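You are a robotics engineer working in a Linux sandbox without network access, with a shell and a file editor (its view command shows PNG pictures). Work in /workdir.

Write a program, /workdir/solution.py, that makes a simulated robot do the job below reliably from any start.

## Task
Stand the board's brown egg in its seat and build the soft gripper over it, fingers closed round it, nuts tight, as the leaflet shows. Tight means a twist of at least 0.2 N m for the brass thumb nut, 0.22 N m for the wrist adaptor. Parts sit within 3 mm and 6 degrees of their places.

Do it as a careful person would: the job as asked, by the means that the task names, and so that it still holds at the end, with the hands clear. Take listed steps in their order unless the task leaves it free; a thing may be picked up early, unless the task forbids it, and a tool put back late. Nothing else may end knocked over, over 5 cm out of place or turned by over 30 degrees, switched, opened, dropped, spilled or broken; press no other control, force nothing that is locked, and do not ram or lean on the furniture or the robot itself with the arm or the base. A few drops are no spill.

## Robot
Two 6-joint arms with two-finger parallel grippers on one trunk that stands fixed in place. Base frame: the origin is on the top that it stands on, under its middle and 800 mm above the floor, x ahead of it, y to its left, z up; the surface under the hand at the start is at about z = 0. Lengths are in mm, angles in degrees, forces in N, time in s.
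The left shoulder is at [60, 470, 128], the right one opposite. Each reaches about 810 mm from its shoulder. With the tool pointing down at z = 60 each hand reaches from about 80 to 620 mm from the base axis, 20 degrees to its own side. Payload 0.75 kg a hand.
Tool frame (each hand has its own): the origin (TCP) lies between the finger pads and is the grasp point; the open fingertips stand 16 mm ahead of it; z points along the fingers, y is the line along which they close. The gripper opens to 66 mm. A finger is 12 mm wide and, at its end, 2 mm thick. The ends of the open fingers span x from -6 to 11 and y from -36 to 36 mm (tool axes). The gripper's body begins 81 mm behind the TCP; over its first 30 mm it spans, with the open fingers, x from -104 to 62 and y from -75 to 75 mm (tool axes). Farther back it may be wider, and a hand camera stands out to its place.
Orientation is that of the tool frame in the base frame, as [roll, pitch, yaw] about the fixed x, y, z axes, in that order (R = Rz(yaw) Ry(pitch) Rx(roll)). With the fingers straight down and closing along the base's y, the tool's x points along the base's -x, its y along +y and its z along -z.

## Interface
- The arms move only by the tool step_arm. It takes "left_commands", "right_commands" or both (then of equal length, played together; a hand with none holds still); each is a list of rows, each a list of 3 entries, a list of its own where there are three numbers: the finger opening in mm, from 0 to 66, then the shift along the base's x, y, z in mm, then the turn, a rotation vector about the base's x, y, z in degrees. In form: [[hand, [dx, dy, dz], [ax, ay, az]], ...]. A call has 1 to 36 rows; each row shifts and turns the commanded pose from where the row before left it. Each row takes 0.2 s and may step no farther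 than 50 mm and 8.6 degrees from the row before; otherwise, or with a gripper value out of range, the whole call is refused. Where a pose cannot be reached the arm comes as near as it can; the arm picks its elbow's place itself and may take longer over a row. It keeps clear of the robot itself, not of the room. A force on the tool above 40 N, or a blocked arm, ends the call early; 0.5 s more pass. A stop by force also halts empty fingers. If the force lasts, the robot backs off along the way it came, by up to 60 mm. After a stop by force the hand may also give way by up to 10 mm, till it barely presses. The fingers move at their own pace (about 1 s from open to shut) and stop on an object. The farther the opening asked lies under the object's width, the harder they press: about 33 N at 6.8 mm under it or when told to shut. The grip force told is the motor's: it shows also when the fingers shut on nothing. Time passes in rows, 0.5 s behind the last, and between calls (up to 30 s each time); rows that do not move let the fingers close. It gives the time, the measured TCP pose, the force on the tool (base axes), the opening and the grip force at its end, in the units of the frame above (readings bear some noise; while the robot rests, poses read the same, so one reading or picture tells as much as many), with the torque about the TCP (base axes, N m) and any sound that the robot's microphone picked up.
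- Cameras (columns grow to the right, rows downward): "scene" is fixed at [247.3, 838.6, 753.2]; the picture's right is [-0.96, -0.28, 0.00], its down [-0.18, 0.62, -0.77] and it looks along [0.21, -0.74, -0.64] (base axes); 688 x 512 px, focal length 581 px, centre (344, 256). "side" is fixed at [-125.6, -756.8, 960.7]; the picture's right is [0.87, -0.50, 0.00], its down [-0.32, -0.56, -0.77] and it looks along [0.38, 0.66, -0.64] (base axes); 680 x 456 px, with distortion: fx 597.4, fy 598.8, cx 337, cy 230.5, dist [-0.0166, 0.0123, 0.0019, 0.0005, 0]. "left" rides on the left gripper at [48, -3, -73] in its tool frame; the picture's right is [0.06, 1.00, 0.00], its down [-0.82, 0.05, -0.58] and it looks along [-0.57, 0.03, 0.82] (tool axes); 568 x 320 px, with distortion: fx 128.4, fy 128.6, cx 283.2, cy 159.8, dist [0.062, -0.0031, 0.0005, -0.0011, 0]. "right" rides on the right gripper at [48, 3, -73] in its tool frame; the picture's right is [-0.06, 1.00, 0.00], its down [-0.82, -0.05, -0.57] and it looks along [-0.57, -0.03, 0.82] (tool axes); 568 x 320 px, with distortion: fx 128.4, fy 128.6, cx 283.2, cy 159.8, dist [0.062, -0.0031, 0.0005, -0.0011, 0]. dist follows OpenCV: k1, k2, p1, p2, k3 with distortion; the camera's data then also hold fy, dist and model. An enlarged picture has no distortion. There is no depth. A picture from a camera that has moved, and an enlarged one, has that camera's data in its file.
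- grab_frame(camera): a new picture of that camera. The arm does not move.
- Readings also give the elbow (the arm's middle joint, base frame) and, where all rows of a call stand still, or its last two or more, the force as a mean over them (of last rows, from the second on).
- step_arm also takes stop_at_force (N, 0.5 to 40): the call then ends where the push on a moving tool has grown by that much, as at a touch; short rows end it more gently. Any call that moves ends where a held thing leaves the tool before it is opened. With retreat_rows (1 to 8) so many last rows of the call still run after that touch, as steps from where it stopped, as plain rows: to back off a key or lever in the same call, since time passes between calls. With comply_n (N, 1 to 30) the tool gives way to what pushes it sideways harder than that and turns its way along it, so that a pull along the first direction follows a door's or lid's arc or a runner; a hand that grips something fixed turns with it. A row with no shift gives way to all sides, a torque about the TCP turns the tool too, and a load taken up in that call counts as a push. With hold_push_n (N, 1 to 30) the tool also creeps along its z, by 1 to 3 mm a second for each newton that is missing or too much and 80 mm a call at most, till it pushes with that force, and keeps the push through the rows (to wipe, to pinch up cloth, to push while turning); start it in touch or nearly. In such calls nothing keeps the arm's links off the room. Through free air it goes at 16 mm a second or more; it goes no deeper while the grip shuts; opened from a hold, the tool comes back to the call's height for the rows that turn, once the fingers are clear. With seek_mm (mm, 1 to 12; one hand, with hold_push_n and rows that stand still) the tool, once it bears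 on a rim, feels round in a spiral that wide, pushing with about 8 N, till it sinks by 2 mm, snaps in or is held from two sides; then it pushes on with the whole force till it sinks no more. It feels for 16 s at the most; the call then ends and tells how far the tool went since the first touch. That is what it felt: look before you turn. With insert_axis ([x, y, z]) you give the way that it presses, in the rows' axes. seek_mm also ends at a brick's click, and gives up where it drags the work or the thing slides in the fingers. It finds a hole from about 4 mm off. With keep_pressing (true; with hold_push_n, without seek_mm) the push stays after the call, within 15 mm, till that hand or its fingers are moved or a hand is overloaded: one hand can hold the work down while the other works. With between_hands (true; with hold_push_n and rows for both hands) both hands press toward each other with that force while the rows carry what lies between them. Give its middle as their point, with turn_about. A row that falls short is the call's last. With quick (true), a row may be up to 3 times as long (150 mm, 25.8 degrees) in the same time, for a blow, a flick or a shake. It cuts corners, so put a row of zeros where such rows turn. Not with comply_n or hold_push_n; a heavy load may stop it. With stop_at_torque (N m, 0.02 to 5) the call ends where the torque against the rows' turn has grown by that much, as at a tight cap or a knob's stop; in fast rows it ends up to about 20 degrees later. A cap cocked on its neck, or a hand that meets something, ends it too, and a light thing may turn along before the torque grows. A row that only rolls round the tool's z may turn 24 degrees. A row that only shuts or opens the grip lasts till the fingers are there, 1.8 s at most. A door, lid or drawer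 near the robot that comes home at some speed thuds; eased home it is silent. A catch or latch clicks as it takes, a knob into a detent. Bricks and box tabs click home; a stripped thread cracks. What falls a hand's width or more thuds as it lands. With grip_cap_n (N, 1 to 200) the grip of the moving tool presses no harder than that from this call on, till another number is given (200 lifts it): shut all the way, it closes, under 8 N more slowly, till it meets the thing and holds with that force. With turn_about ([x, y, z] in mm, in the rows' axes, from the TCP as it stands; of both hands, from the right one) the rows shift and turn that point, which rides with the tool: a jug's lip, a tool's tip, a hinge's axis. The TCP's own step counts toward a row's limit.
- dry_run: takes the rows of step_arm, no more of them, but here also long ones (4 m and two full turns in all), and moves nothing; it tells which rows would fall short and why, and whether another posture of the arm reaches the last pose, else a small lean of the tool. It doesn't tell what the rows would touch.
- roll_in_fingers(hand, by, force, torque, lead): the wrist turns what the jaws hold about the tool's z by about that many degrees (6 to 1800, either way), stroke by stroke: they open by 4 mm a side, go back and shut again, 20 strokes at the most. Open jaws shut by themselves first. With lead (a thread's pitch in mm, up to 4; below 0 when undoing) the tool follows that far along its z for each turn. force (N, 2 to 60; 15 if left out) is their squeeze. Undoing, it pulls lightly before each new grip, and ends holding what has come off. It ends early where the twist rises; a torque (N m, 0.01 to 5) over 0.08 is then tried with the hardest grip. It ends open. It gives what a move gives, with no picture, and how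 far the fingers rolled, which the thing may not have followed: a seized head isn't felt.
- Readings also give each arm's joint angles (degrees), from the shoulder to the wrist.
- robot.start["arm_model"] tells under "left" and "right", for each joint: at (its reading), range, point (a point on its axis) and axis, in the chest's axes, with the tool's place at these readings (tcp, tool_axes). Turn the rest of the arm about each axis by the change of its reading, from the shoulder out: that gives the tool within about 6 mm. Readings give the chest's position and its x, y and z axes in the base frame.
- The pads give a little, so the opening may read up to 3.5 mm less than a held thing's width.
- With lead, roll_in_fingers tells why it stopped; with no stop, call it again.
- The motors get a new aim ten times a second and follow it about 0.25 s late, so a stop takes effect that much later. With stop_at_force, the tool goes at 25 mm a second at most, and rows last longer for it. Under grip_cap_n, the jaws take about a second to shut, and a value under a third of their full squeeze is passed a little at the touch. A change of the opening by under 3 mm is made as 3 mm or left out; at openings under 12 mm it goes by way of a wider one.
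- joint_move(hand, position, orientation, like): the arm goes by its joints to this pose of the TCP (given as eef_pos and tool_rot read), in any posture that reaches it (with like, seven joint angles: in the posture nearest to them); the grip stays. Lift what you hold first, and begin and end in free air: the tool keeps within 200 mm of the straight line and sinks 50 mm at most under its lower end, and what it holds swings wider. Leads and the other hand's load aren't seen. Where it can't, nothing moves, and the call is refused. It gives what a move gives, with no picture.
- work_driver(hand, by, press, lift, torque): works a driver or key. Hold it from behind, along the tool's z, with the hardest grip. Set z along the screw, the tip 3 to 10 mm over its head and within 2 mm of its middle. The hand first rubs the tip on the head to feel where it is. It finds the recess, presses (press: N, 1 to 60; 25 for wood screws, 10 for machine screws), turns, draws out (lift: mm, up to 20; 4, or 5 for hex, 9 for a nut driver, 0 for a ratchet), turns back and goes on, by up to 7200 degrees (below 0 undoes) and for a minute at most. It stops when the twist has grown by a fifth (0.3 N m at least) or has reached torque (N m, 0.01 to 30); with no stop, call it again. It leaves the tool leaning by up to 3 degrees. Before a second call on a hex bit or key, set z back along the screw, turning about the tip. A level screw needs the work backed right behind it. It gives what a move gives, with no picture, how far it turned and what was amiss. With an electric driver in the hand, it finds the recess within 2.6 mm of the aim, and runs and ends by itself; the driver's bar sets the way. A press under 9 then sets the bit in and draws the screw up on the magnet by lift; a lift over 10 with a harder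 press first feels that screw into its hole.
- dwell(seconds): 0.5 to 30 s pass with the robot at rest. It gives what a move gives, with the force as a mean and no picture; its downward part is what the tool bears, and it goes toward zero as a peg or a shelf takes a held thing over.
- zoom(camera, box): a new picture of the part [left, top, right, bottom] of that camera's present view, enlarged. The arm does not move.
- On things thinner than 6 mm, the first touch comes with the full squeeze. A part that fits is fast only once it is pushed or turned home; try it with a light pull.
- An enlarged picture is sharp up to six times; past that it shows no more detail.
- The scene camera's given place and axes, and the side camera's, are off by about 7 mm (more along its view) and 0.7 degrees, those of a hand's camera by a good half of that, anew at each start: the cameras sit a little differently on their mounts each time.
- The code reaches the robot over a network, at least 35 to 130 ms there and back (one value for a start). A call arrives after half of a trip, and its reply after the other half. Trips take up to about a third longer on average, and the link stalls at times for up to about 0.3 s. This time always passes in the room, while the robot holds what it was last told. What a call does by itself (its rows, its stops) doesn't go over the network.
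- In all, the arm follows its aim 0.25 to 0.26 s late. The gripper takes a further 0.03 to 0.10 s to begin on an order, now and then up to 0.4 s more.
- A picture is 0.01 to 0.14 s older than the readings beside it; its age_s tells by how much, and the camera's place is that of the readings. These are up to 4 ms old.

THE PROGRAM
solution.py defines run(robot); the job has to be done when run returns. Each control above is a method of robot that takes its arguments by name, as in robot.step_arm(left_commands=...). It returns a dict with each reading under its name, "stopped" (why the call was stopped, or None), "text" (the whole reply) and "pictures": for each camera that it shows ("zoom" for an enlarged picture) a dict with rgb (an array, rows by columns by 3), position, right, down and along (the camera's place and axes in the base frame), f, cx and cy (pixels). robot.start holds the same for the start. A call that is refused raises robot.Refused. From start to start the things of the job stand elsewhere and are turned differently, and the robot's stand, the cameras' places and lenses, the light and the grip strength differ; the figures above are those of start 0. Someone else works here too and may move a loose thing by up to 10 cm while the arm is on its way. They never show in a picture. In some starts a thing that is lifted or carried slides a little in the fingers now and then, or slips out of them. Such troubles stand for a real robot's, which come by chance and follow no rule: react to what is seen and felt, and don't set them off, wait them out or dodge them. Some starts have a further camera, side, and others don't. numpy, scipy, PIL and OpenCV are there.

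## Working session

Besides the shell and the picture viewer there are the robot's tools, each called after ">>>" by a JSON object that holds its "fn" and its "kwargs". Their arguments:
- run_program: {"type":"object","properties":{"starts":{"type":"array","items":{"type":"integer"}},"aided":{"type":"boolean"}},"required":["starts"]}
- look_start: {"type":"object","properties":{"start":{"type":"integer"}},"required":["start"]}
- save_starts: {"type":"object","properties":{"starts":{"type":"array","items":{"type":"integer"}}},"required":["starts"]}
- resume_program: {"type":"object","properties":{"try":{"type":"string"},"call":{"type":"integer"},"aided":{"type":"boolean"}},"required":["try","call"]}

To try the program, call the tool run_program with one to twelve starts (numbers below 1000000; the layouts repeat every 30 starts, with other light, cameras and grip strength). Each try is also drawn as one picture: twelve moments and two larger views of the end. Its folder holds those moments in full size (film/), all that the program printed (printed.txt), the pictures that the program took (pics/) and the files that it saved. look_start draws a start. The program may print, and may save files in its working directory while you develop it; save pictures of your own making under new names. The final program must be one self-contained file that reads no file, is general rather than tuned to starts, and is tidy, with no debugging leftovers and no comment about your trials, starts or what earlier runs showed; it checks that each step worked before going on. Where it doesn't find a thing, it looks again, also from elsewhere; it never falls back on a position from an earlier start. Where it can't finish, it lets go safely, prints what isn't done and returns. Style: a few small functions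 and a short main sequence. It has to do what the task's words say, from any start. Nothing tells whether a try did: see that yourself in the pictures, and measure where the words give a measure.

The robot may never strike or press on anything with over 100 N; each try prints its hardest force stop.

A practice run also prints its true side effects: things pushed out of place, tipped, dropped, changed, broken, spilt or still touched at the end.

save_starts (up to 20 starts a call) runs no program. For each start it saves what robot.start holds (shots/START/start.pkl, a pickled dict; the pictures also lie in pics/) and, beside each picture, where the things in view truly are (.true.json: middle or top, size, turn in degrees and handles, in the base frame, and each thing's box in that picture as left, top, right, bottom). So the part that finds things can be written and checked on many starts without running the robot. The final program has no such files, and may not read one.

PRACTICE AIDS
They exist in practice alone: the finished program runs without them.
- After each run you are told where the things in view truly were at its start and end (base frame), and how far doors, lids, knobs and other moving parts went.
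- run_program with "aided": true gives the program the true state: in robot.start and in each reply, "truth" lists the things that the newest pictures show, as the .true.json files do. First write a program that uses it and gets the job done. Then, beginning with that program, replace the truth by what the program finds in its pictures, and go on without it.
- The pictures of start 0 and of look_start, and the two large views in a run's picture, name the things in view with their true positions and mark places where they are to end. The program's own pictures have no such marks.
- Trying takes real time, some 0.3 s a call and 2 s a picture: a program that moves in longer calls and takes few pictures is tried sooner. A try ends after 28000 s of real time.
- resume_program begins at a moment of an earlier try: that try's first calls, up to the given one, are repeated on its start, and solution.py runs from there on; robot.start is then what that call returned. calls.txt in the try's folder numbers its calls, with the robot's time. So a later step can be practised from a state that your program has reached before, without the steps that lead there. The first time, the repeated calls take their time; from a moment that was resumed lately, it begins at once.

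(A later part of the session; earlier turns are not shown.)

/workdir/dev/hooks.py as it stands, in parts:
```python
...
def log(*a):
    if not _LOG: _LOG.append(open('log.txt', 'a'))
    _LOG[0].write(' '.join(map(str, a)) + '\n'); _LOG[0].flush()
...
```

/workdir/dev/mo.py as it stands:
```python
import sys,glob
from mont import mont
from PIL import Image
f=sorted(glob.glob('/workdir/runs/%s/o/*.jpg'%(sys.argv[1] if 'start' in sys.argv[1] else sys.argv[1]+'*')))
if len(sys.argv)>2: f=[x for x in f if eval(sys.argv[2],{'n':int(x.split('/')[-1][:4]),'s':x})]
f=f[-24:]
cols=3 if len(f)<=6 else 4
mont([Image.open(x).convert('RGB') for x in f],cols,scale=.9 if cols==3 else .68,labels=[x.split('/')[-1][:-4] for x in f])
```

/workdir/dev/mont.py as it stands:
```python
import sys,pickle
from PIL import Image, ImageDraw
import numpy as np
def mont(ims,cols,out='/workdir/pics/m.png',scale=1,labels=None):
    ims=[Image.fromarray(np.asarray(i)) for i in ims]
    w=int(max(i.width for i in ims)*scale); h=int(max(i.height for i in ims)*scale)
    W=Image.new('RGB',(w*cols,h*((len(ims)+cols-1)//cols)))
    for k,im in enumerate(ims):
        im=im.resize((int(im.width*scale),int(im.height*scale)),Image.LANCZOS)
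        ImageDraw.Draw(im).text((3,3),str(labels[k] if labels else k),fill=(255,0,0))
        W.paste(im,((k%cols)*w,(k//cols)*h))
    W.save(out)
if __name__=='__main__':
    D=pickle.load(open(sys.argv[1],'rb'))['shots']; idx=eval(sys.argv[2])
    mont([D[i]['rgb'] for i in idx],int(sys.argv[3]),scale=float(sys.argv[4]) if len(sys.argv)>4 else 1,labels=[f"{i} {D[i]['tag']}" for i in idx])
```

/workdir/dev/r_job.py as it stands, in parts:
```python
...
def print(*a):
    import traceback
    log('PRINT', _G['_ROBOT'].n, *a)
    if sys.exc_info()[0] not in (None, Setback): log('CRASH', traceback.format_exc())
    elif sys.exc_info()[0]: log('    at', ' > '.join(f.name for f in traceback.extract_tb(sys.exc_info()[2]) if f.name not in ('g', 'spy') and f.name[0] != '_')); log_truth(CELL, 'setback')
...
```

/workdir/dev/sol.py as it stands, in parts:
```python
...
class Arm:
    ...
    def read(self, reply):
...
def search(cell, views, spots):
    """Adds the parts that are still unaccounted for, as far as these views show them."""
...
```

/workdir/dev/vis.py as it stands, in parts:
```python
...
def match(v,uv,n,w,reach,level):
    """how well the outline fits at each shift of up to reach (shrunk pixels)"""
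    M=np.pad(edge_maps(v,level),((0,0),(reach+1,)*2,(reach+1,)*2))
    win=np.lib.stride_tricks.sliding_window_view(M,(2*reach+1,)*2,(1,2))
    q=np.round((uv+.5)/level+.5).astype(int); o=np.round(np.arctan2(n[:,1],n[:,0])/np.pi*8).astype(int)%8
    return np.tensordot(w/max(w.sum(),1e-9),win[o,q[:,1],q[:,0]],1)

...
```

```bash
cd /workdir/runs; awk '/^FIT nut 1/{p=1} /^PRINT 375/{p=0} p' 047_start100/log.txt | grep -E "stroke|wind|tighten|STOP" | cut -c1-260 | tail -22; echo; awk '/^FIT nut 1/{p=1} /^FIT nut 2/{p=0} p' 047_start112/log.txt | grep -E "stroke|wind|tighten|STOP" | cut -c1-460 | tail -12
```

```text
    wind 314 t 394 [0.6,-0.5,5.9 F10,-10,4 T0.16/0.15 w24.3] -> [0.7,-0.6,5.6 F-7,7,-1 T0.07/0.07 w24.3] tilt 1.3 stand [-0.5 -0.7  0. ] h 164.7 
    wind 320 t 407 [0.6,-2.3,7.2 F8,-9,3 T-0.09/-0.09 w24.3] -> [-2.1,-1.0,7.1 F-3,2,-0 T0.12/0.12 w24.3] tilt 0.6 stand [-0.3 -0.8 -0.1] h 163.6 
    wind 321 t 409 [-2.1,-1.0,7.1 F-3,2,-0 T0.12/0.12 w24.3] -> [-2.4,1.5,7.0 F6,-6,3 T0.15/0.14 w24.3] tilt 0.6 stand [-0.3 -0.8 -0.1] h 163.6 
    wind 322 t 412 [-2.4,1.5,7.0 F6,-6,3 T0.15/0.14 w24.3] -> [0.1,2.0,6.7 F4,-5,2 T0.11/0.10 w24.3] tilt 0.3 stand [-0.3 -0.8 -0.1] h 163.6 
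    wind 323 t 415 [0.1,2.0,6.7 F4,-5,2 T0.11/0.10 w24.3] -> [1.3,0.0,6.3 F-8,8,0 T0.08/0.08 w24.3] tilt 0.9 stand [-0.3 -0.8 -0.1] h 163.6 
    wind 329 t 427 [0.7,-2.4,5.3 F6,-6,-0 T-0.11/-0.11 w24.6] -> [-2.9,-1.2,5.4 F-4,5,-2 T0.12/0.12 w24.6] tilt 0.7 stand [-0.4 -0.7 -0.2] h 162.7 
    wind 330 t 430 [-2.9,-1.2,5.4 F-4,5,-2 T0.12/0.12 w24.6] -> [-2.4,2.0,5.2 F6,-7,4 T0.13/0.13 w24.6] tilt 0.8 stand [-0.4 -0.7 -0.2] h 162.7 
    wind 331 t 432 [-2.4,2.0,5.2 F6,-7,4 T0.13/0.13 w24.6] -> [0.6,2.3,4.7 F7,-7,4 T0.15/0.14 w24.3] tilt 0.3 stand [-0.4 -0.7 -0.2] h 162.7 
    wind 332 t 435 [0.6,2.3,4.7 F7,-7,4 T0.15/0.14 w24.3] -> [1.8,-0.1,4.4 F-9,10,-1 T0.12/0.12 w24.3] tilt 1.2 stand [-0.4 -0.7 -0.2] h 162.7 
    wind 338 t 446 [0.4,-2.0,5.9 F1,-1,-0 T-0.10/-0.10 w24.3] -> [-2.6,-0.9,6.1 F-3,3,1 T0.10/0.10 w24.3] tilt 0.1 stand [-0.5 -0.6 -0.1] h 161.7 
    wind 339 t 449 [-2.6,-0.9,6.1 F-3,3,1 T0.10/0.10 w24.3] -> [-1.8,1.6,5.6 F-3,2,2 T0.12/0.12 w24.3] tilt 0.8 stand [-0.5 -0.6 -0.1] h 161.7 
    wind 340 t 451 [-1.8,1.6,5.6 F-3,2,2 T0.12/0.12 w24.3] -> [0.6,1.9,4.7 F5,-4,2 T0.12/0.11 w24.3] tilt 0.5 stand [-0.5 -0.6 -0.1] h 161.7 
    wind 341 t 454 [0.6,1.9,4.7 F5,-4,2 T0.12/0.11 w24.3] -> [1.6,-0.0,4.2 F-4,3,1 T0.12/0.12 w24.3] tilt 0.9 stand [-0.5 -0.6 -0.1] h 161.7 
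    wind 351 t 472 [1.0,-2.3,3.9 F4,-6,-0 T-0.05/-0.05 w25.0] -> [-1.0,0.5,4.1 F-2,3,1 T0.13/0.13 w25.0] tilt 0.4 stand [ 5.6 -4.7 -7.5] h 160.9 
    wind 352 t 475 [-1.0,0.5,4.1 F-2,3,1 T0.13/0.13 w25.0] -> [-0.4,1.8,3.4 F-7,9,0 T0.10/0.10 w24.6] tilt 1.2 stand [ 5.6 -4.7 -7.5] h 160.9 
    wind 353 t 477 [-0.4,1.8,3.4 F-7,9,0 T0.10/0.10 w24.6] -> [0.9,2.0,2.8 F6,-8,6 T0.15/0.14 w24.6] tilt 1.0 stand [ 5.6 -4.7 -7.5] h 160.9 
    wind 354 t 480 [0.9,2.0,2.8 F6,-8,6 T0.15/0.14 w24.6] -> [1.1,0.9,2.5 F-10,10,0 T0.13/0.13 w24.6] tilt 1.8 stand [ 5.6 -4.7 -7.5] h 160.9 
    wind 360 t 491 [1.6,-2.9,5.7 F6,-6,0 T0.05/0.05 w24.3] -> [-0.9,0.8,5.9 F-4,3,0 T0.26/0.26 w24.3] tilt 0.4 stand [ 8.2 -3.9 -7.3] h 158.6 
    wind 361 t 494 [-0.9,0.8,5.9 F-4,3,0 T0.26/0.26 w24.3] -> [-4.1,3.7,6.2 F-11,14,-2 T0.30/0.30 w23.7] tilt 1.4 stand [ 8.2 -3.9 -7.3] h 158.6 
    wind 362 t 496 [-4.1,3.7,6.2 F-11,14,-2 T0.30/0.30 w23.7] -> [2.1,7.2,5.4 F2,-2,1 T-0.11/-0.11 w0.0] tilt 0.5 stand [ 8.2 -3.9 -7.3] h 158.6 (left hand): the held thing left the tool; the comman
    tighten 365 False [2.2,7.2,5.4 F2,-3,1 T0.07/0.07 w0.0] [2.3,7.3,5.4 F3,-2,2 T0.07/0.07 w0.0] [2.5,7.4,5.4 F2,-3,1 T0.10/0.10 w0.0]
    wind 366 t 501 [2.5,7.4,5.4 F2,-3,1 T0.10/0.10 w0.0] -> [7.7,4.8,2.9 F6,-4,3 T0.09/0.09 w0.0] tilt 0.1 stand [ 8.2 -3.9 -7.3] h 158.6 

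    wind 485 t 653 [0.9,-0.7,7.6 F-3,-5,-6 T0.00/0.10 w24.4] -> [0.8,-0.2,7.4 F-6,-9,-0 T0.05/0.18 w24.4] tilt 0.4 stand [ 4.4 -6.3 -5.9] h 161.1 
    wind 493 t 666 [1.8,-0.8,6.3 F11,9,3 T0.12/0.07 w24.4] -> [0.7,-2.5,6.6 F-5,-7,-2 T0.04/0.12 w24.4] tilt 0.5 stand [  6.9 -10.8 -11.2] h 160.8 
    wind 494 t 667 [0.7,-2.5,6.6 F-5,-7,-2 T0.04/0.12 w24.4] -> [1.1,-2.3,6.4 F-7,-11,-0 T0.04/0.14 w24.4] tilt 0.4 stand [  6.9 -10.8 -11.2] h 160.8 
    wind 501 t 677 [1.6,-0.5,5.7 F8,7,5 T0.09/0.12 w24.9] -> [1.6,-1.5,5.9 F-4,-6,-1 T0.03/0.11 w24.9] tilt 0.3 stand [  6.9 -13.3 -11.5] h 160.2 
    wind 502 t 678 [1.6,-1.5,5.9 F-4,-6,-1 T0.03/0.11 w24.9] -> [1.9,-1.6,5.7 F-7,-12,-0 T0.05/0.11 w24.9] tilt 0.5 stand [  6.9 -13.3 -11.5] h 160.2 
    wind 508 t 688 [1.3,0.3,5.5 F-3,-2,1 T-0.04/-0.07 w24.9] -> [1.9,0.3,5.2 F-6,-8,-5 T0.05/0.14 w24.9] tilt 0.4 stand [  7.  -13.3 -11.9] h 160.3 
    wind 509 t 690 [1.9,0.3,5.2 F-6,-8,-5 T0.05/0.14 w24.9] -> [2.2,-0.1,5.1 F-7,-10,-0 T0.05/0.16 w24.9] tilt 0.6 stand [  7.  -13.3 -11.9] h 160.3 
    wind 516 t 700 [1.9,-1.2,6.4 F1,3,-0 T-0.07/-0.11 w24.9] -> [0.9,-0.4,6.2 F-4,-6,0 T0.03/0.13 w24.9] tilt 0.1 stand [  7.  -13.2 -12.2] h 160.1 
    wind 517 t 702 [0.9,-0.4,6.2 F-4,-6,0 T0.03/0.13 w24.9] -> [0.8,0.0,6.0 F-5,-7,0 T-0.01/0.11 w24.9] tilt 0.2 stand [  7.  -13.2 -12.2] h 160.1 
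    wind 526 t 713 [2.1,-1.9,6.6 F2,4,-0 T-0.06/-0.10 w24.4] -> [0.1,-1.9,6.4 F-4,-5,1 T0.07/0.14 w24.4] tilt 0.3 stand [ 10.4 -17.8 -17.4] h 159.8 
    wind 527 t 715 [0.1,-1.9,6.4 F-4,-5,1 T0.07/0.14 w24.4] -> [-1.3,-1.2,6.4 F4,6,6 T-0.21/-0.21 w24.4] tilt 0.6 stand [ 10.4 -17.8 -17.4] h 159.8 (right hand): the torque grew by the amount asked; th
    tighten 528 True [-1.4,-1.4,6.5 F-4,-8,-0 T0.40/0.48 w24.4]
```

```bash
cd /workdir/runs; awk '/wind 340 /{p=1} /wind 362 /{p=0} p' 047_start100/log.txt | cut -c1-260; grep -m2 "stroke" 047_start100/log.txt;  sed -n 340,352p 047_start100/calls.txt | cut -c1-300
```

```text
    wind 340 t 451 [-1.8,1.6,5.6 F-3,2,2 T0.12/0.12 w24.3] -> [0.6,1.9,4.7 F5,-4,2 T0.12/0.11 w24.3] tilt 0.5 stand [-0.5 -0.6 -0.1] h 161.7 
    wind 341 t 454 [0.6,1.9,4.7 F5,-4,2 T0.12/0.11 w24.3] -> [1.6,-0.0,4.2 F-4,3,1 T0.12/0.12 w24.3] tilt 0.9 stand [-0.5 -0.6 -0.1] h 161.7 
   see 344 left palm True score 0.24 seen 314 sur 5 / score 0.35 seen 328 sur 12 / score 0.74 seen 343 sur 2 step [ 9.8 -6.3  0.1 -0.  -0.1 -7.9] doubt [0.8 0.8 0.7 0.2 0.2 0.3]
   see 344 left stand True score 0.83 seen 185 sur 0 step [-0.2  0.7  0.2 -0.1 -0.2  0. ] doubt [2.7 2.7 1.1 0.6 0.6 1.9]
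   see 344 left nut True score 0.86 seen 143 sur 1 step [ 0.4 -0.2 -0.3  0.3 -0.  -0. ] doubt [0.6 0.4 1.1 0.5 0.5 0.1]
    wind 351 t 472 [1.0,-2.3,3.9 F4,-6,-0 T-0.05/-0.05 w25.0] -> [-1.0,0.5,4.1 F-2,3,1 T0.13/0.13 w25.0] tilt 0.4 stand [ 5.6 -4.7 -7.5] h 160.9 
    wind 352 t 475 [-1.0,0.5,4.1 F-2,3,1 T0.13/0.13 w25.0] -> [-0.4,1.8,3.4 F-7,9,0 T0.10/0.10 w24.6] tilt 1.2 stand [ 5.6 -4.7 -7.5] h 160.9 
    wind 353 t 477 [-0.4,1.8,3.4 F-7,9,0 T0.10/0.10 w24.6] -> [0.9,2.0,2.8 F6,-8,6 T0.15/0.14 w24.6] tilt 1.0 stand [ 5.6 -4.7 -7.5] h 160.9 
    wind 354 t 480 [0.9,2.0,2.8 F6,-8,6 T0.15/0.14 w24.6] -> [1.1,0.9,2.5 F-10,10,0 T0.13/0.13 w24.6] tilt 1.8 stand [ 5.6 -4.7 -7.5] h 160.9 
   see 357 left palm True score 0.79 seen 379 sur 6 step [ 1.6 -0.5 -0.  -0.2 -0.1 -0.6] doubt [1.1 1.1 0.9 0.3 0.3 0.4]
   see 357 left stand True score 0.77 seen 206 sur 3 step [ 0.7  0.2  0.9 -0.  -0.  -0.2] doubt [0.8 0.7 0.7 0.2 0.2 0.2]
   see 357 left nut True score 0.84 seen 125 sur 11 step [ 0.3 -0.2 -1.7  0.1  0.1 -0. ] doubt [0.3 0.3 0.8 0.5 0.5 0.1]
    wind 360 t 491 [1.6,-2.9,5.7 F6,-6,0 T0.05/0.05 w24.3] -> [-0.9,0.8,5.9 F-4,3,0 T0.26/0.26 w24.3] tilt 0.4 stand [ 8.2 -3.9 -7.3] h 158.6 
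    wind 361 t 494 [-0.9,0.8,5.9 F-4,3,0 T0.26/0.26 w24.3] -> [-4.1,3.7,6.2 F-11,14,-2 T0.30/0.30 w23.7] tilt 1.4 stand [ 8.2 -3.9 -7.3] h 158.6 
   KEY 362 stopped in row 6 (left hand) the held thing left the tool; the commanded pose is now the measured one
   send 362 left 10 rows from [49.4 31.9 48.1  0.4 99.2  5.4] to [ 50.2  29.6  52.   -0.9  94.8 -69. ] miss [-1.1  1.4 -2.3  0.9  2.4 31.7] F [ 2.4 -2.   1.4] stopped in row 6 (left hand): the held thing left the tool; the commanded pose is now the measured on
    stroke left worth 40.0 lean 0 angle 300
    stroke right worth 0.8 lean 40 angle 38
340 451.3 s step_arm
341 453.9 s step_arm
342 455.2 s step_arm
343 460.2 s step_arm
344 460.3 s zoom
345 464.3 s step_arm
346 465.0 s step_arm
347 466.1 s step_arm
348 466.9 s step_arm
349 467.6 s step_arm
350 468.6 s step_arm
351 472.3 s step_arm
352 474.9 s step_arm
```

```bash
cd /workdir/runs; python3 - <<'E'
import glob,re
import numpy as np
# per stroke: displacement of the stand between successive pinches
for d in sorted(glob.glob('047_start*')):
    L=open(d+'/log.txt').read().split('\n'); last=None; row=''; 
    for l in L:
        if l.startswith('FIT'):
            if row: print(d[4:],name,row[:200])
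            name=l[4:]; row=''; last=None
        if l.strip().startswith('stroke'): row+=' <'+' '.join(l.split()[1:2]+l.split()[5:8:2])+'>'
        m=re.match(r'\s+wind (\d+).*stand \[(.*?)\] h (\S+)',l)
        if m:
            s=np.array(m[2].split(),float)
            if last is not None and int(m[1])>n+3: row+=' %.0f'%(np.hypot(*(s-last)[:2])+1.2*abs(s-last)[2])
            last=s;n=int(m[1])
E
```

```text
start100 nut 1  <left 0 300> <right 40 38> 0 0 0 0 0 16 3 0 <left 0 300> <right 40 45>
start100 nut 3  <left 0 300> <right 32 98>
start101 nut 1  <left 17 98> <right 32 30> 0 0 0 1 0 0 0 0 0 0 0 0 0 0 0 0 0 0 0 1 0 0
start101 nut 2  <left 0 300> <right 32 38> 0 1 1 0 0 1 1
start101 nut 3  <left 17 90> <right 10 165> 0 0 0 0 0 0 0 0 0 0 0 0 0
start103 nut 1  <left 0 300> <right 0 -8> 0 0 0 0 0 0 0
start103 nut 2  <left 0 300> <right 0 -8> 0 0 0 0 0 0 0
start103 nut 3  <left 0 300> <right 0 -8> 0 0 1 0 0 0 0
start103 adaptor 1  <left 0 300> <right 0 -8> 0 0 0
start112 nut 1  <left 40 38> <right 17 98> 0 0 0 0 0 0 0 0 0 0 0 0 0 0 0 12 2 1 12 3 1 0 12
start112 nut 2  <left 17 90> <right 17 105> 0 0 0 0 0 0 0 0 0 0 0 0 0 0 0 0 1 0 0 0
start112 nut 3  <left 40 52> <right 0 300> 0 0 0 0 0 0 0
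start112 adaptor 1  <left 40 60> <right 10 165> 0 0 0 0 0 0
start115 nut 1  <left 32 30> <right 17 82> 0 0 0 0 0 0 0 0 0 0 0 0 0 0 0 0 0 0 0 0 0 0 0 1 0 0
start115 nut 2  <left 10 135> <right 17 105> 0 0 0 1 1 1 0 0 0 0 1 0 0 0 0 0
start115 nut 3  <left 40 38> <right 0 300> 0 0 0 0 0 0 0
start115 adaptor 1  <left 40 82> <right 17 120> 0 0 0 0 0 0 0 0 0
start119 nut 1  <left 10 135> <right 32 82> 0 0 0 0 1 0 0 0 0 0 0 0 0 0 0 0
start119 nut 2  <left 0 300> <right 32 75> 0 0 1 1 0 0 0
start119 nut 3  <left 10 120> <right 0 300> 0 0 0 0 0 0 0
start119 adaptor 1  <left 10 150> <right 24 68> 0 0 0 0 0 0 0 0 0
start90 nut 1  <left 10 150> <right 40 15> 0 1 0 0 1 1 0 0 1 0 0 1 0 0
start90 nut 2  <left 0 300> <right 40 8> 0 0 1 1 0 0 0
start90 nut 3  <left 10 172> <right 17 82> 1 1 1 1 1 1 0 13 0 1 1 1
start92 nut 1  <left 40 38> <right 17 98> 0 0 0 0 0 0 0 0 0 0 0 2 1 0 0 0 0 0 0 0 0 0 1 0 0
start92 nut 2  <left 10 98> <right 17 112> 0 0 0 0 0 0 0 0 0 0 0 0 0 0 0 0 0 0 0 0 0 0 0 0 0 0 0 1 0 0 0 1 0 1 0 0 0 0 0 0 0 8 0 0 0 0 0 0 0 1 0 0 0 0 0 0 0 0 0 0 0 0 0 1 0 0 0 <left 0 300> <right 17 120> 73 0 0 0 
start95 nut 1  <left 32 90> <right 24 60> 0 0 0 0 0 0 0 0 0 1 0 0 0 0 0 0 0 0 0 0 0 0 0 1 0 0 0 0 1 0 0 0 2 2 1 1 0 8 11 1 2 1 1 14 11 1 0 12 13 2 11 8 6 0 0 0 0 1 0 0 0 0 0
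start95 nut 2  <left 24 90> <right 24 98> 0 0 0 0 1 0 0 0 0 0 0 0 0 0 0 0 0 0 0 0 0 0 0 0 0
start95 nut 3  <left 32 90> <right 0 300> 0 0 0 1 1 1 0 0
start97 nut 1  <left 10 165> <right 0 -8> 0 0 0 0 0 0 0 0 0 0 0 0 1 0 1 0 1 0
start97 nut 2  <left 0 300> <right 0 -8> 0 0 0 0 0 0 0
start97 nut 3  <left 0 300> <right 24 98> 0 1 1 0 1 1 0
start98 nut 1  <left 10 135> <right 32 82> 0 0 0 0 0 0 0 0 0 0 0 0 0 1 0 0 0 0 0 0 0 1 0 0 0 0 0 13 0 0 0 1 0 20 0 <left 10 128> <right 40 38> 37 0 0 0 0 0 1 0 0 0 0 0 0 0 0 0 1 0 1 0 1 0 1 0 0 0 0 0 0 0 1 0 0 0 0 
start99 nut 1  <left 24 60> <right 32 90> 0 0 1 0 0 0 0 0 0 0 0 0 0 0 0 0 0 0 0 0 0 1 0 0 0 0 0 0 0 1 0 0 0 1 0 0
start99 nut 2  <left 0 300> <right 24 68> 0 0 0 0 0 0 0
start99 nut 3  <left 32 98> <right 0 300> 0 1 0 0 1 0 0
start99 adaptor 1  <left 24 82> <right 24 75> 0 0 0 0 0 0 0 0 0 1 0 0 0
```

```bash
cd /workdir/runs; python3 - <<'E'
import glob,re
for d in sorted(glob.glob('047_start*')):
    L=open(d+'/log.txt').read().split('\n'); row=''; k=0
    for l in L:
        if l.startswith('FIT'): name=l[4:]; k=0
        if l.strip().startswith('wind'): w=l
        if l.strip().startswith('tighten'):
            k+=1
            if k<5 or k%12==0:
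                T=re.findall(r'T\S+?/(\S+) ',l); h=re.search(r' h (\S+)',w)[1]
                print(d[9:],name,k,'h',h,l.split()[2][0],' '.join(t.replace('0.','.') for t in T))
E
```

```text
100 nut 1 1 h 158.6 F .07 .07 .10
101 nut 1 1 h 159.9 T .32 .31 .37 .38 .50
101 nut 2 1 h 159.9 T .37 .44 .49
101 nut 3 1 h 160.1 T .20 .20 .21 .25 .26 .27 .31 .33 .36 .41 .43 .47
103 nut 1 1 h 160.1 T .42 .44 .40 .43 .32 .35 .27 .30 .28 .24 .20 .20
103 nut 2 1 h 159.8 T .23 .31 .34 .34 .38 .44 .45 .45 .49
103 nut 3 1 h 159.8 T .30 .33 .36 .40 .45 .45 .43 .44 .42 .39 .35 .31
103 adaptor 1 1 h 197.9 T .52
112 nut 1 1 h 159.8 T .48
112 nut 2 1 h 160.1 T .48
112 nut 3 1 h 160.6 T .40 .52
112 adaptor 1 1 h 198.3 T .43 .38 .47 .44 .38 .39 .36 .33 .33 .17 .23 .19
115 nut 1 1 h 159.8 T .26 .27 .37 .38 .40 .42 .48
115 nut 2 1 h 159.5 T .28 .33 .34 .35 .38 .39 .44 .46 .46 .54
115 nut 3 1 h 160.6 T .41 .51
115 adaptor 1 1 h 197.4 T .40 .43 .50
119 nut 1 1 h 159.4 T .32 .32 .25 .35 .27 .27 .26 .30 .33 .36 .36 .47
119 nut 2 1 h 159.4 T .32 .31 .40 .41 .44 .49
119 nut 3 1 h 160.3 T .29 .27 .25 .18 .23 .30 .32 .35 .37 .43 .43 .53
119 adaptor 1 1 h 197.1 F .21 .27 .26 .25 .19 .20
119 adaptor 1 2 h 196.6 T .49
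90 nut 1 1 h 160.5 T .27 .42 .39 .44 .43 .44 .38 .35 .35 .35 .27 .23
90 nut 2 1 h 160.1 T .34 .47 .51
90 nut 3 1 h 160.0 T .33 .40 .44 .48
92 nut 1 1 h 160.6 F .46 .42 .45 .50 .46 .43 .43 .40 .33 .34 .26 .25
92 nut 1 2 h 160.4 F .25 .34 .41 .42 .44 .50 .51 .51 .50 .43 .42 .35
92 nut 1 3 h 160.4 T .42 .49 .56 .52 .47 .46 .42 .39 .36 .32 .31 .25
92 nut 2 1 h 159.8 F .22 .28 .26 .30 .36 .35 .37 .43 .45 .30 .43 .39
92 nut 2 2 h 159.6 F .47 .43 .45 .36 .37 .34 .33 .30 .18 .22 .13 .21
92 nut 2 3 h 159.6 F .50 .46 .46 .44 .42 .40 .31 .34 .27 .22 .17 .10
92 nut 2 4 h 159.6 F .42 .49 .44 .44 .42 .37 .38 .34 .29 .30 .20 .22
92 nut 2 12 h 159.4 F .33 .39 .41 .42 .45 .40 .37 .39 .39 .30 .25 .22
92 nut 2 24 h 159.6 F .31 .44 .52 .45 .42 .45 .38 .31 .29 .34 .22 .21
92 nut 2 36 h 159.6 F .21 .17 .18
92 nut 2 48 h 159.1 F .41 .47 .44 .43 .37 .32 .34 .29 .24 .24 .14 .12
95 nut 1 1 h 158.8 F .27 .35 .40 .36 .46 .34 .50 .52 .47 .33 .23 .44
95 nut 1 2 h 158.6 F .41 .41 .49 .48 .45 .45 .38 .32 .33 .31 .27 .21
95 nut 1 3 h 158.6 F .34 .39 .49 .47 .41 .43 .36 .33 .31 .28 .28 .19
95 nut 1 4 h 158.6 F .30 .28 .32 .30 .32 .29 .30 .30 .34 .38 .36 .37
95 nut 1 12 h 159.0 F .42 .44 .38 .40 .37 .31 .27 .20 .21 .16 .18
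95 nut 1 24 h 159.5 F .53 .51 .46 .41 .40 .37 .33 .33 .35 .21 .20 .25
95 nut 2 1 h 160.1 F .45 .46 .45 .44 .40 .38 .33 .32 .20 .19
95 nut 2 2 h 159.6 F .47 .47 .43 .41 .38 .33 .34 .25 .19 .18
95 nut 2 3 h 159.6 F .51 .42 .46 .42 .40 .35 .33 .28 .27 .22 .17 .14
95 nut 2 4 h 159.5 T .56 .53 .48 .42 .44 .40 .38 .27 .33 .24 .15 .16
95 nut 3 1 h 160.4 F .42 .43 .42 .22 .32 .24 .26 .31 .34 .36 .39 .13
95 nut 3 2 h 160.4 T .39 .69 .58 .16 .21 -.09 -.09
97 nut 1 1 h 159.4 F .28 .29 .33 .28 .24 .22 .21 .16 .19
97 nut 1 2 h 159.2 F .35 .27 .27 .27 .26 .26 .24 .22 .24 .25 .37 .36
97 nut 1 3 h 159.1 F .22 .17 .20
97 nut 1 4 h 159.1 T .46 .48
97 nut 2 1 h 159.2 T .24 .28 .29 .29 .37 .37 .49
97 nut 3 1 h 159.9 T .47 .38 .45 .39 .38 .29 .23 .32 .27 .19 .20
97 adaptor 1 1 h 202.1 F .08 .05 .04
97 adaptor 1 2 h 202.1 F .08 .07 .14
97 adaptor 1 3 h 202.1 F .11 .07 .10
97 adaptor 1 4 h 201.1 F .08 .14 .08
98 nut 1 1 h 159.4 F .31 .35 .28 .32 .31 .24 .20 .20
98 nut 1 2 h 159.4 F .41 .39 .51 .50 .50 .44 .41 .42 .30 .31 .34 .25
98 nut 1 3 h 159.2 F .34 .44 .49 .55 .49 .45 .44 .44 .36 .32 .33 .27
98 nut 1 4 h 159.1 F .33 .44 .47 .52 .46 .39 .40 .38 .31 .28 .25 .18
98 nut 1 12 h 159.3 F .32 .29 .26 .19 .12
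98 nut 1 24 h 159.2 F .41 .37 .34 .23 .30 .27 .18 .19
98 nut 1 36 h 159.0 F .49 .37 .35 .31 .31 .31 .23 .22 .19 .27 .30 .38
98 nut 1 48 h 158.9 F .44 .48 .46 .39 .37 .35 .33 .22 .24 .23 .27 .24
98 nut 1 60 h 158.8 F .56 .52 .45 .36 .44 .40 .36 .30 .27 .23 .25 .21
98 nut 1 72 h 159.8 F .42 .56 .52 .46 .41 .40 .37 .34 .33 .29 .20 .24
98 nut 1 84 h 159.5 F .40 .57 .53 .49 .43 .43 .33 .37 .30 .28 .24 .20
98 nut 1 96 h 159.2 F .42 .49 .49 .49 .43 .43 .36 .36 .29 .29 .25 .20
98 nut 1 108 h 159.0 F .37 .51 .58 .54 .48 .36 .33 .39 .33 .32 .30 .21
98 nut 1 120 h 158.9 F .48 .56 .55 .49 .44 .41 .42 .36 .33 .23 .28 .21
98 nut 1 132 h 159.0 F .41 .47 .49 .50 .46 .42 .38 .30 .34 .29 .21 .23
98 nut 1 144 h 158.9 F .41 .51 .48 .42 .46 .42 .40 .30 .34 .27 .23 .20
98 nut 3 1 h 160.1 F .17 .13 .21 .24 .21 .34 .32 .37 .37 .32 .42 .47
98 nut 3 2 h 160.0 F .35 .44 .40 .43 .45 .45 .42 .42 .34 .38 .32 .27
98 nut 3 3 h 160.1 F .33 .36 .29 .34 .30 .27 .22 .06 .18
99 nut 1 1 h 159.8 T .31 .32 .38 .42 .45 .50
99 nut 2 1 h 159.5 T .47 .48
99 nut 3 1 h 160.2 T .41 .45 .44 .43 .28 .22 .27 .26 .29 .36 .36 .39
99 adaptor 1 1 h 197.9 T .35 .26 .34 .43 .49
```

```bash
cd /workdir/runs; awk '/^FIT coupling/{p=1} p' 047_start103/log.txt | cut -c1-200 | head -30; cd ../dev; python3 mo.py 047_start103 'n>1500'
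```

```text
FIT coupling 1
   see 1502 left board True score 0.86 seen 269 sur 8 step [ 0.1  0.7 -0.7  0.3  0.  -0.1] doubt [1.1 0.8 0.8 0.1 0.2 0.2]
   see 1505 left board True score 0.85 seen 271 sur 3 step [ 0.2  0.5 -1.   0.   0.1  0.1] doubt [1.4 0.9 0.9 0.1 0.2 0.2]
   see 1505 left palm True score 0.80 seen 49 sur 1 step [-0.1  0.1  0.5 -0.  -0.  -0. ] doubt [0.4 0.3 0.4 0.1 0.1 0.1]
   see 1505 left manifold True score 0.83 seen 24 sur 0 step [0.  0.  0.1 0.  0.  0. ] doubt [0.3 0.4 0.3 0.1 0.1 0.1]
   see 1505 left stand True score 0.84 seen 83 sur 0 step [ 0.2  0.   0.  -0.   0.   0. ] doubt [0.4 0.4 0.3 0.1 0.1 0.1]
    identify ['coupling'] 48 evidence 8.0 score 0.81 like 0.76 at [ -0.4 316.   -0.6] tilt 89
    identify ['ring'] 48 evidence 6.2 score 0.72 like 0.86 at [ -2.1 316.6  -0.7] tilt 91
    identify ['coupling'] 2 evidence 7.9 score 0.82 like 0.74 at [ -0.9 317.1  -3.1] tilt 89
   see 1506 left coupling True score 0.85 seen 124 sur 1 step [ 0.   0.7  0.6  0.3 -1.5  0. ] doubt [1.7 1.7 1.5 2.5 2.5 0.1]
confirm coupling calls 1500-1506 t 1810 cpu 2.3 [ -0.8 316.6  -1.1] tilt 91
easiest calls 1506-1506 t 1810 cpu 0.2 coupling [ -0.8 316.6  -1.1] tilt 91 left theta 60 tilt 31 rest None
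   see 1509 left board True score 0.84 seen 128 sur 45 / score 0.85 seen 129 sur 22 step [0.6 2.4 1.5 0.2 0.  0.2] doubt [1.3 0.8 0.9 0.2 0.1 0.2]
   see 1509 left stand True score 0.77 seen 61 sur 3 step [-0.8 -0.3 -0.9  0.1  0.  -0.1] doubt [0.8 0.3 0.7 0.1 0.1 0.2]
   see 1510 left coupling True score 0.82 seen 128 sur 16 step [-3.9 -2.1 -0.3 -0.5 -0.1 -0. ] doubt [1.3 0.5 0.4 0.7 0.7 0.1]
pick coupling calls 1506-1510 SETBACK there is no room round the coupling
PRINT 1510 Once more: there is no room round the coupling.
    at fit > fetch > pick > approach
    TRUTH setback seat [-1, -6, 49] y-35 t0; egg [-2, -7, 83] y70 t9; palm [12, -6, 203] y-92 t0; finger [-39, -5, 146] y178 t0; ring [-43, -5, 203] y-100 t0; finger [18, 25, 146] y58 t0; ring [20, 28
   see 1511 scene board True score 0.78 seen 515 sur 6 step [-0.6  0.2 -0.3 -0.  -0.   0.1] doubt [0.8 0.5 0.4 0.1 0.1 0.1]
   see 1512 side board True score 0.76 seen 538 sur 5 step [-0.1 -0.1  0.1 -0.  -0.1 -0.1] doubt [0.3 0.4 0.3 0.  0.  0.1]
   see 1513 scene palm True score 0.77 seen 200 sur 7 step [ 0.2 -0.5 -0.4  0.1  0.   0. ] doubt [0.3 0.4 0.4 0.1 0.1 0.1]
   see 1513 scene manifold True score 0.80 seen 120 sur 2 step [-0.  -0.  -0.2  0.  -0.  -0. ] doubt [0.4 0.1 0.3 0.1 0.1 0.1]
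   see 1513 scene stand True score 0.76 seen 346 sur 4 step [ 0.2 -0.3  0.1 -0.  -0.  -0.1] doubt [0.3 0.4 0.3 0.1 0.1 0.1]
   see 1514 side palm True score 0.77 seen 189 sur 4 step [ 0.3  0.3 -0.4 -0.   0.   0. ] doubt [0.2 0.3 0.3 0.1 0.1 0.1]
   see 1514 side manifold True score 0.76 seen 137 sur 4 step [ 0.2 -0.1 -0.3  0.   0.  -0. ] doubt [0.2 0.2 0.2 0.1 0.1 0.1]
   see 1514 side stand True score 0.79 seen 213 sur 1 step [ 0.1  0.2 -0.1  0.  -0.  -0. ] doubt [0.2 0.3 0.2 0.1 0.1 0.1]
recover calls 1510-1514 t 1817 cpu 0.4 
   see 1516 left board True score 0.85 seen 272 sur 20 step [ 0.3  2.  -0.   0.4 -0.1 -0. ] doubt [1.3 0.9 1.  0.2 0.1 0.2]
   see 1516 left stand True score 0.77 seen 58 sur 0 step [-0.1 -0.  -0.1  0.   0.  -0. ] doubt [0.2 0.2 0.3 0.1 0.1 0.1]
```

View /workdir/pics/m.png

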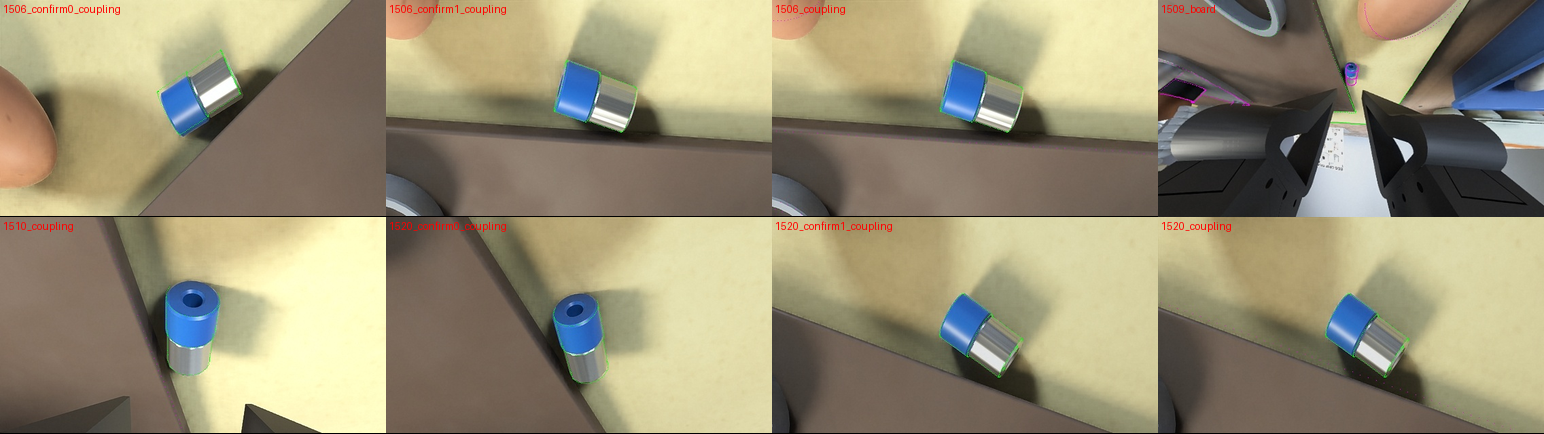

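```bash
cd /workdir/runs; awk '/^FIT seat/{p=1} /^FIT egg/{p=0} p' 047_start98/log.txt | grep -vE "see .* (stand|board|palm|finger) True|KEY" | sed -E 's/ doubt .*//; s/mean \[.*\] w/w/' | cut -c1-190 | grep -vE "^   see .* True score 0.[789]" | head -90
```

```text
FIT seat 1
    identify ['seat'] 48 evidence 9.7 score 0.75 like 0.70 at [130.9  43.1  17.5] tilt 1
    identify ['seat'] 48 evidence -1.2 score 0.43 like 0.43 at [129.   17.7   8.6] tilt 73
    identify ['seat'] 2 evidence 9.8 score 0.75 like 0.71 at [130.4  42.5  16.9] tilt 1
    endwise seat 2 5.8
    endwise seat 3 12.5
    endwise seat 3 12.5
   see 49 left seat True score 0.55 seen 273 sur 5 step [-2.7 -1.8 -0.8  0.   3.1 -0. ]
confirm seat calls 39-49 t 120 cpu 5.6 [128.5  40.9  16.1] tilt 0
easiest calls 49-49 t 120 cpu 0.5 seat [128.5  40.9  16.1] tilt 0 left theta 65 tilt 65 rest None
    pinch 60-61 [ 1.2 -1.3  0.3  0.3  1.   0.1] w 33.9 q [  26.8   40.1   87.7   69.5   67.1 -119.6]
pick seat calls 49-61 t 138 cpu 1.5 back 50 width 33.9 off [ 0.7 -0.2 -0.7 -0.4 -0.   1. ]
draw_out calls 61-65 t 141 cpu 0.7 
bring calls 65-74 t 148 cpu 1.1 
    holds 74 False short 11.4 misfit 11.6 mm 0.5 deg
   see 76 scene seat False score 0.51 seen 157 sur 6 step [ 0.3  0.8  0.4 -0.6  0.3  0. ]
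   see 77 side seat None  step []
   see 89 scene seat False score 0.50 seen 158 sur 5 step [ 0.3  1.1  0.3 -0.4  0.3  0. ]
   see 90 side seat None  step []
    align 74-90 [ 0.  -0.2 -1.   0.1  0.5 -0.1]
    enter False -0.5,-0.2,-0.4|-6  -0.5,-0.2,-0.3|-4  0.5,-0.3,-0.6|-1  0.3,-0.2,-1.9|-1  0.4,-0.2,-2.1|2  0.5,-0.3,-2.2|3  0.5,-0.3,-2.1|-0  0.5,-0.3,-2.1|-0  0.9,-0.2,-3.0|4  0.9,-0.3,-2.9
    press 103 3 {'seek_mm': 3} went [-0.8 -0.4 -0.6] err [ 0.8 -1.2  9.6 -0.7  0.2  0.8] F [-2.7  2.   6.9] w 33.9 t 17.1 
    press 104 3 {} went [-0.  -0.1 -0.1] err [ 0.8 -1.3  9.6 -0.7  0.2  0.7] F [-0.2  0.5  6. ] w 33.6 t 1.8 
    press 105 1 {} went [ 0.1 -0.  -0. ] err [ 0.8 -1.2  9.5 -0.5  0.4  0.8] F [ 0.1 -0.3  3.9] w 33.6 t 3.0 
    holds 106 False short 9.9 misfit 10.1 mm 1.5 deg
    holds 107 False short 10.3 misfit 10.5 mm 1.6 deg
   see 109 scene seat False score 0.51 seen 156 sur 12 step [ 0.4  1.8  0.3 -0.3  0.6  0. ]
   see 110 side seat None  step []
   see 122 scene seat False score 0.51 seen 157 sur 11 step [ 0.4  1.3  0.5 -0.6  0.5  0. ]
   see 123 side seat None  step []
    align 107-123 [-0.1  0.3 -0.2 -1.   1.7  0.8]
    enter False -0.2,0.0,0.1|-3  -0.3,-0.6,-2.4|-3  -0.1,-0.7,-2.3|-3  0.0,-0.8,-2.3|-1  0.2,-0.7,-2.3|0  0.3,-0.8,-2.3|2  0.4,-0.8,-2.2|0  0.8,-0.5,-2.2|2  0.9,-0.4,-2.5|1  0.8,-0.4,-2.6|2 
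    press 136 3 {'seek_mm': 3} went [-1.3 -0.1 -0.7] err [-0.4 -0.9  9.2  0.2  0.   0.5] F [ 4.8 -2.7  4.2] w 33.6 t 16.9 
    press 137 3 {} went [-0.1  0.   0.1] err [-0.4 -0.8  9.3  0.3 -0.   0.6] F [ 2.6 -0.9  5.8] w 33.6 t 1.8 
    holds 138 False short 10.0 misfit 10.1 mm 1.3 deg
    holds 139 False short 10.2 misfit 10.3 mm 1.3 deg
   see 141 scene seat False score 0.52 seen 156 sur 12 step [ 0.6  1.9  0.4 -0.2  0.3  0. ]
   see 142 side seat None  step []
   see 154 scene seat False score 0.49 seen 156 sur 17 step [0.5 1.7 0.7 0.1 0.7 0. ]
   see 155 side seat None  step []
   see 162 scene seat False score 0.51 seen 156 sur 14 step [ 0.4  1.7  0.6 -0.1  0.6  0. ]
   see 163 side seat None  step []
    align 139-163 [ 0.2 -0.3  0.  -0.5  0.7  0.3]
    enter False 0.2,0.0,0.3|-4  0.3,0.2,0.4|-3  0.1,0.1,-1.1|-1  0.2,0.4,-2.6|-0  0.5,0.3,-2.7|3  0.7,0.2,-2.7|3  0.7,0.2,-2.7|3  0.8,0.1,-2.7|2  0.7,0.0,-2.7|2  0.8,-0.1,-2.7|2  0.8,-0.2,-2
    press 176 3 {'seek_mm': 3} went [ -3.4  -2.5 -10.2] err [-1.4 -4.   0.2 -1.4  0.2  1.6] F [-1.4  1.9  0.8] w 33.3 t 17.1 (left hand): it sank and bears again, or is held from two sides; 
    press 177 3 {} went [-0.3 -0.4 -0.5] err [-1.5 -4.6 -0.2 -1.7  0.2  1.7] F [-4.1  2.6  5.9] w 33.3 t 1.8 
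    press 178 3 {} went [ 0.1 -0.1  0. ] err [-1.3 -4.7 -0.2 -1.8  0.2  1.7] F [-1.4  2.6  6.7] w 33.3 t 1.8 
    press 179 1 {} went [0. 0. 0.] err [-1.3 -4.7 -0.2 -1.8  0.2  1.7] F [-0.3  2.1  4.5] w 33.3 t 3.0 
    holds 180 False short 0.2 misfit 4.1 mm 2.0 deg
insert calls 74-183 SETBACK the seat does not go home
PRINT 183 Once more: the seat does not go home.
    at fit > insert
    TRUTH setback seat [-16, -15, 54] y-126 t3; ring [97, -46, 28] y-76 t0; stand [326, 49, 110] y-90 t0
    holds 188 False short 6.5 misfit 6.7 mm 0.6 deg
    lead 190 left bearing [ 7.7 -0.6] F [ 5.9 -4.5 -2.9] q [  39.9   27.9   99.3   63.7   66.2 -117.7]
draw_out calls 188-194 t 288 cpu 0.2 
   see 197 left board False score 0.53 seen 169 sur 4 / score 0.55 seen 169 sur 1 / score 0.69 seen 171 sur 17 step [-1.2  1.5 -1.7 -0.1 -0.8  0.2]
   see 200 left board False score 0.50 seen 145 sur 4 / score 0.51 seen 146 sur 0 / score 0.68 seen 151 sur 20 step [-1.5  0.  -1.8 -0.2 -0.8  0.2]
bring calls 194-202 t 301 cpu 3.0 
release calls 207-213 t 310 cpu 0.1 
put_down calls 194-213 t 310 cpu 3.2 
unload calls 187-213 t 310 cpu 5.0 
recover calls 183-213 t 310 cpu 5.6 
    identify ['seat'] 48 evidence 6.3 score 0.72 like 0.60 at [-79.6 148.8  17.2] tilt 84
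    identify ['seat'] 2 evidence 6.4 score 0.72 like 0.60 at [-79.6 148.9  17.7] tilt 84
    endwise seat 2 -1.2
    endwise seat 3 1.4
    endwise seat 4 2.2
    endwise seat 5 -4.4
confirm seat calls 213-228 t 329 cpu 5.2 [-80.2 148.9  18. ] tilt 96
easiest calls 228-228 t 329 cpu 0.5 seat [-80.2 148.9  18. ] tilt 96 left theta 60 tilt 39 rest None
   see 232 left seat True score 0.57 seen 290 sur 3 step [ 0.7 -0.8  0.  -0.7 -0.2  0. ]
   see 237 left seat True score 0.62 seen 295 sur 5 step [-0.1 -0.5  0.1 -0.4 -0.3 -0. ]
    pinch 239-241 [-0.9  0.5 -0.9 -0.1 -0.3 -0.4] w 33.9 q [ 81.4  -3.6 143.4 -69.2  38.5 137.6]
pick seat calls 228-241 t 344 cpu 1.5 back 50 width 33.9 off [ 0.4  0.1 -1.1  0.4  0.2  0. ]
   see 245 left seat True score 0.62 seen 304 sur 0 step [ 0.2 -0.5 -0.5 -1.5 -0.5 -0. ]
draw_out calls 241-245 t 347 cpu 0.7 
   see 248 left seat True score 0.62 seen 275 sur 16 step [-0.2 -0.1  1.6  1.2  1.3 -0. ]
   see 252 left seat True score 0.55 seen 291 sur 3 step [-0.1 -0.1  0.2 -0.4  0.6 -0. ]
bring calls 245-254 t 360 cpu 1.0 
    holds 254 False short 13.7 misfit 13.8 mm 0.3 deg
   see 255 left seat True score 0.54 seen 301 sur 1 step [ 0.  -0.1  0.1 -0.1  0.2 -0. ]
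   see 256 scene seat None  step []
   see 260 left seat True score 0.54 seen 299 sur 3 step [-0.  -0.2  0.1 -0.5  0.4 -0. ]
   see 261 scene seat None  step []
    align 254-262 [-0.1  0.1  0.5  0.7 -0.3  0.4]
    enter True -0.0,0.6,-2.1|-1  -0.1,0.7,-3.6|-1  -0.1,0.6,-4.7|-2  0.0,0.2,-5.8|-1
    press 267 5 {} went [-0.5  0.5 -8. ] err [-0.5 -0.2 -0.7  1.4 -0.3  1.2] F [-1.6  5.   8.6] w 33.9 t 1.8 
    press 268 5 {} went [ 0.2 -0.4  0. ] err [-0.2  0.1 -0.6  1.5 -0.3  1.1] F [-0.2  4.7  7.2] w 33.9 t 1.8 
    press 269 1 {} went [ 0.2 -0.3  0.4] err [ 0.   0.4 -0.3  1.4 -0.2  1. ] F [-1.   3.8  4.3] w 33.9 t 3.0 
```

```bash
cd /workdir/runs; awk '/^FIT seat/{p=1} /^FIT egg/{p=0} p' 047_start90/log.txt | grep -E "^(easiest|pick|confirm|put_down|PRINT|insert)|endwise|misfit" | cut -c1-190 | head -50; cd ../dev;  python3 mo.py 047_start90 'n<240 and "confirm" in s'
```

```text
    endwise seat 2 -4.1
    endwise seat 3 -11.7
    endwise seat 3 -11.7
confirm seat calls 36-45 t 121 cpu 5.8 [-140.8  103.2   -5.9] tilt 96
easiest calls 45-45 t 121 cpu 8.8 seat [-140.8  103.2   -5.9] tilt 96 left theta 80 tilt 17 rest [ -81.1   30.1   17.9  127.1    0.5 -127.1]
pick seat calls 45-58 t 148 cpu 1.2 back 50 width 33.4 off [-1.  -0.2 -1.4 -0.7  0.7  0.2]
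put_down calls 62-81 t 173 cpu 1.9 
    endwise seat 2 -2.7
    endwise seat 3 -8.2
    endwise seat 3 -8.2
confirm seat calls 81-90 t 184 cpu 4.2 [-95.7  30.5  18.7] tilt 90
easiest calls 90-90 t 184 cpu 8.4 seat [-95.7  30.5  18.7] tilt 90 left theta 90 tilt 1 rest [ 85.   91.1  17.8 -69.4  69.2  69.4]
pick seat calls 90-104 t 212 cpu 1.3 back 50 width 33.4 off [ 0.2 -0.   0.3 -0.2 -0.1 -0.5]
put_down calls 108-127 t 235 cpu 1.5 
    endwise seat 2 2.0
    endwise seat 3 9.0
    endwise seat 3 9.0
confirm seat calls 127-136 t 248 cpu 5.2 [ 80.  101.7  18. ] tilt 96
easiest calls 136-136 t 248 cpu 8.8 seat [ 80.  101.7  18. ] tilt 96 left theta 80 tilt 21 rest [-19.9 106.1  17.9 -69.5  69.1  69.5]
pick seat calls 136-149 t 275 cpu 1.0 back 50 width 33.8 off [-0.4  0.1 -1.1  0.2  0.7 -0.1]
put_down calls 153-172 t 300 cpu 1.5 
    endwise seat 2 -6.6
    endwise seat 3 -15.4
    endwise seat 3 -15.4
confirm seat calls 172-181 t 312 cpu 5.1 [-19.3 119.1  18.5] tilt 91
easiest calls 181-181 t 312 cpu 7.8 seat [-19.3 119.1  18.5] tilt 91 left theta 90 tilt 13 rest [-29.8 110.1  17.8 -35.4  84.9  35.4]
pick seat calls 181-193 t 334 cpu 1.3 back 50 width 33.8 off [ 0.7 -0.1 -1.4 -0.4 -0.9  0.5]
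put_down calls 197-215 t 359 cpu 1.2 
    endwise seat 2 12.6
    endwise seat 2 12.6
confirm seat calls 215-221 t 365 cpu 3.8 [-19.  118.7  16.8] tilt 87
PRINT 221 Once more: the seat does not come into a useful grip.
easiest calls 225-225 t 365 cpu 0.5 seat [-19.1 119.   16.8] tilt 87 left theta 50 tilt 39 rest None
pick seat calls 225-238 t 385 cpu 1.4 back 50 width 33.4 off [-0.5  0.   0.6  0.2 -0.5  0. ]
    holds 252 False short 13.9 misfit 13.9 mm 1.1 deg
    holds 279 True short -0.0 misfit 1.1 mm 0.2 deg
insert calls 252-279 t 426 cpu 3.1 
    endwise seat 1 6.4
    misfit 1.0 mm 2.2 deg [-0.4 -0.1  1.  -0.3  2.2 -0. ] doubt [0.6 0.2 1.1 0.6 0.6 0. ] stand [ 0.1  0.1 -0. ] board [360.3  97.2  -0.3]
```

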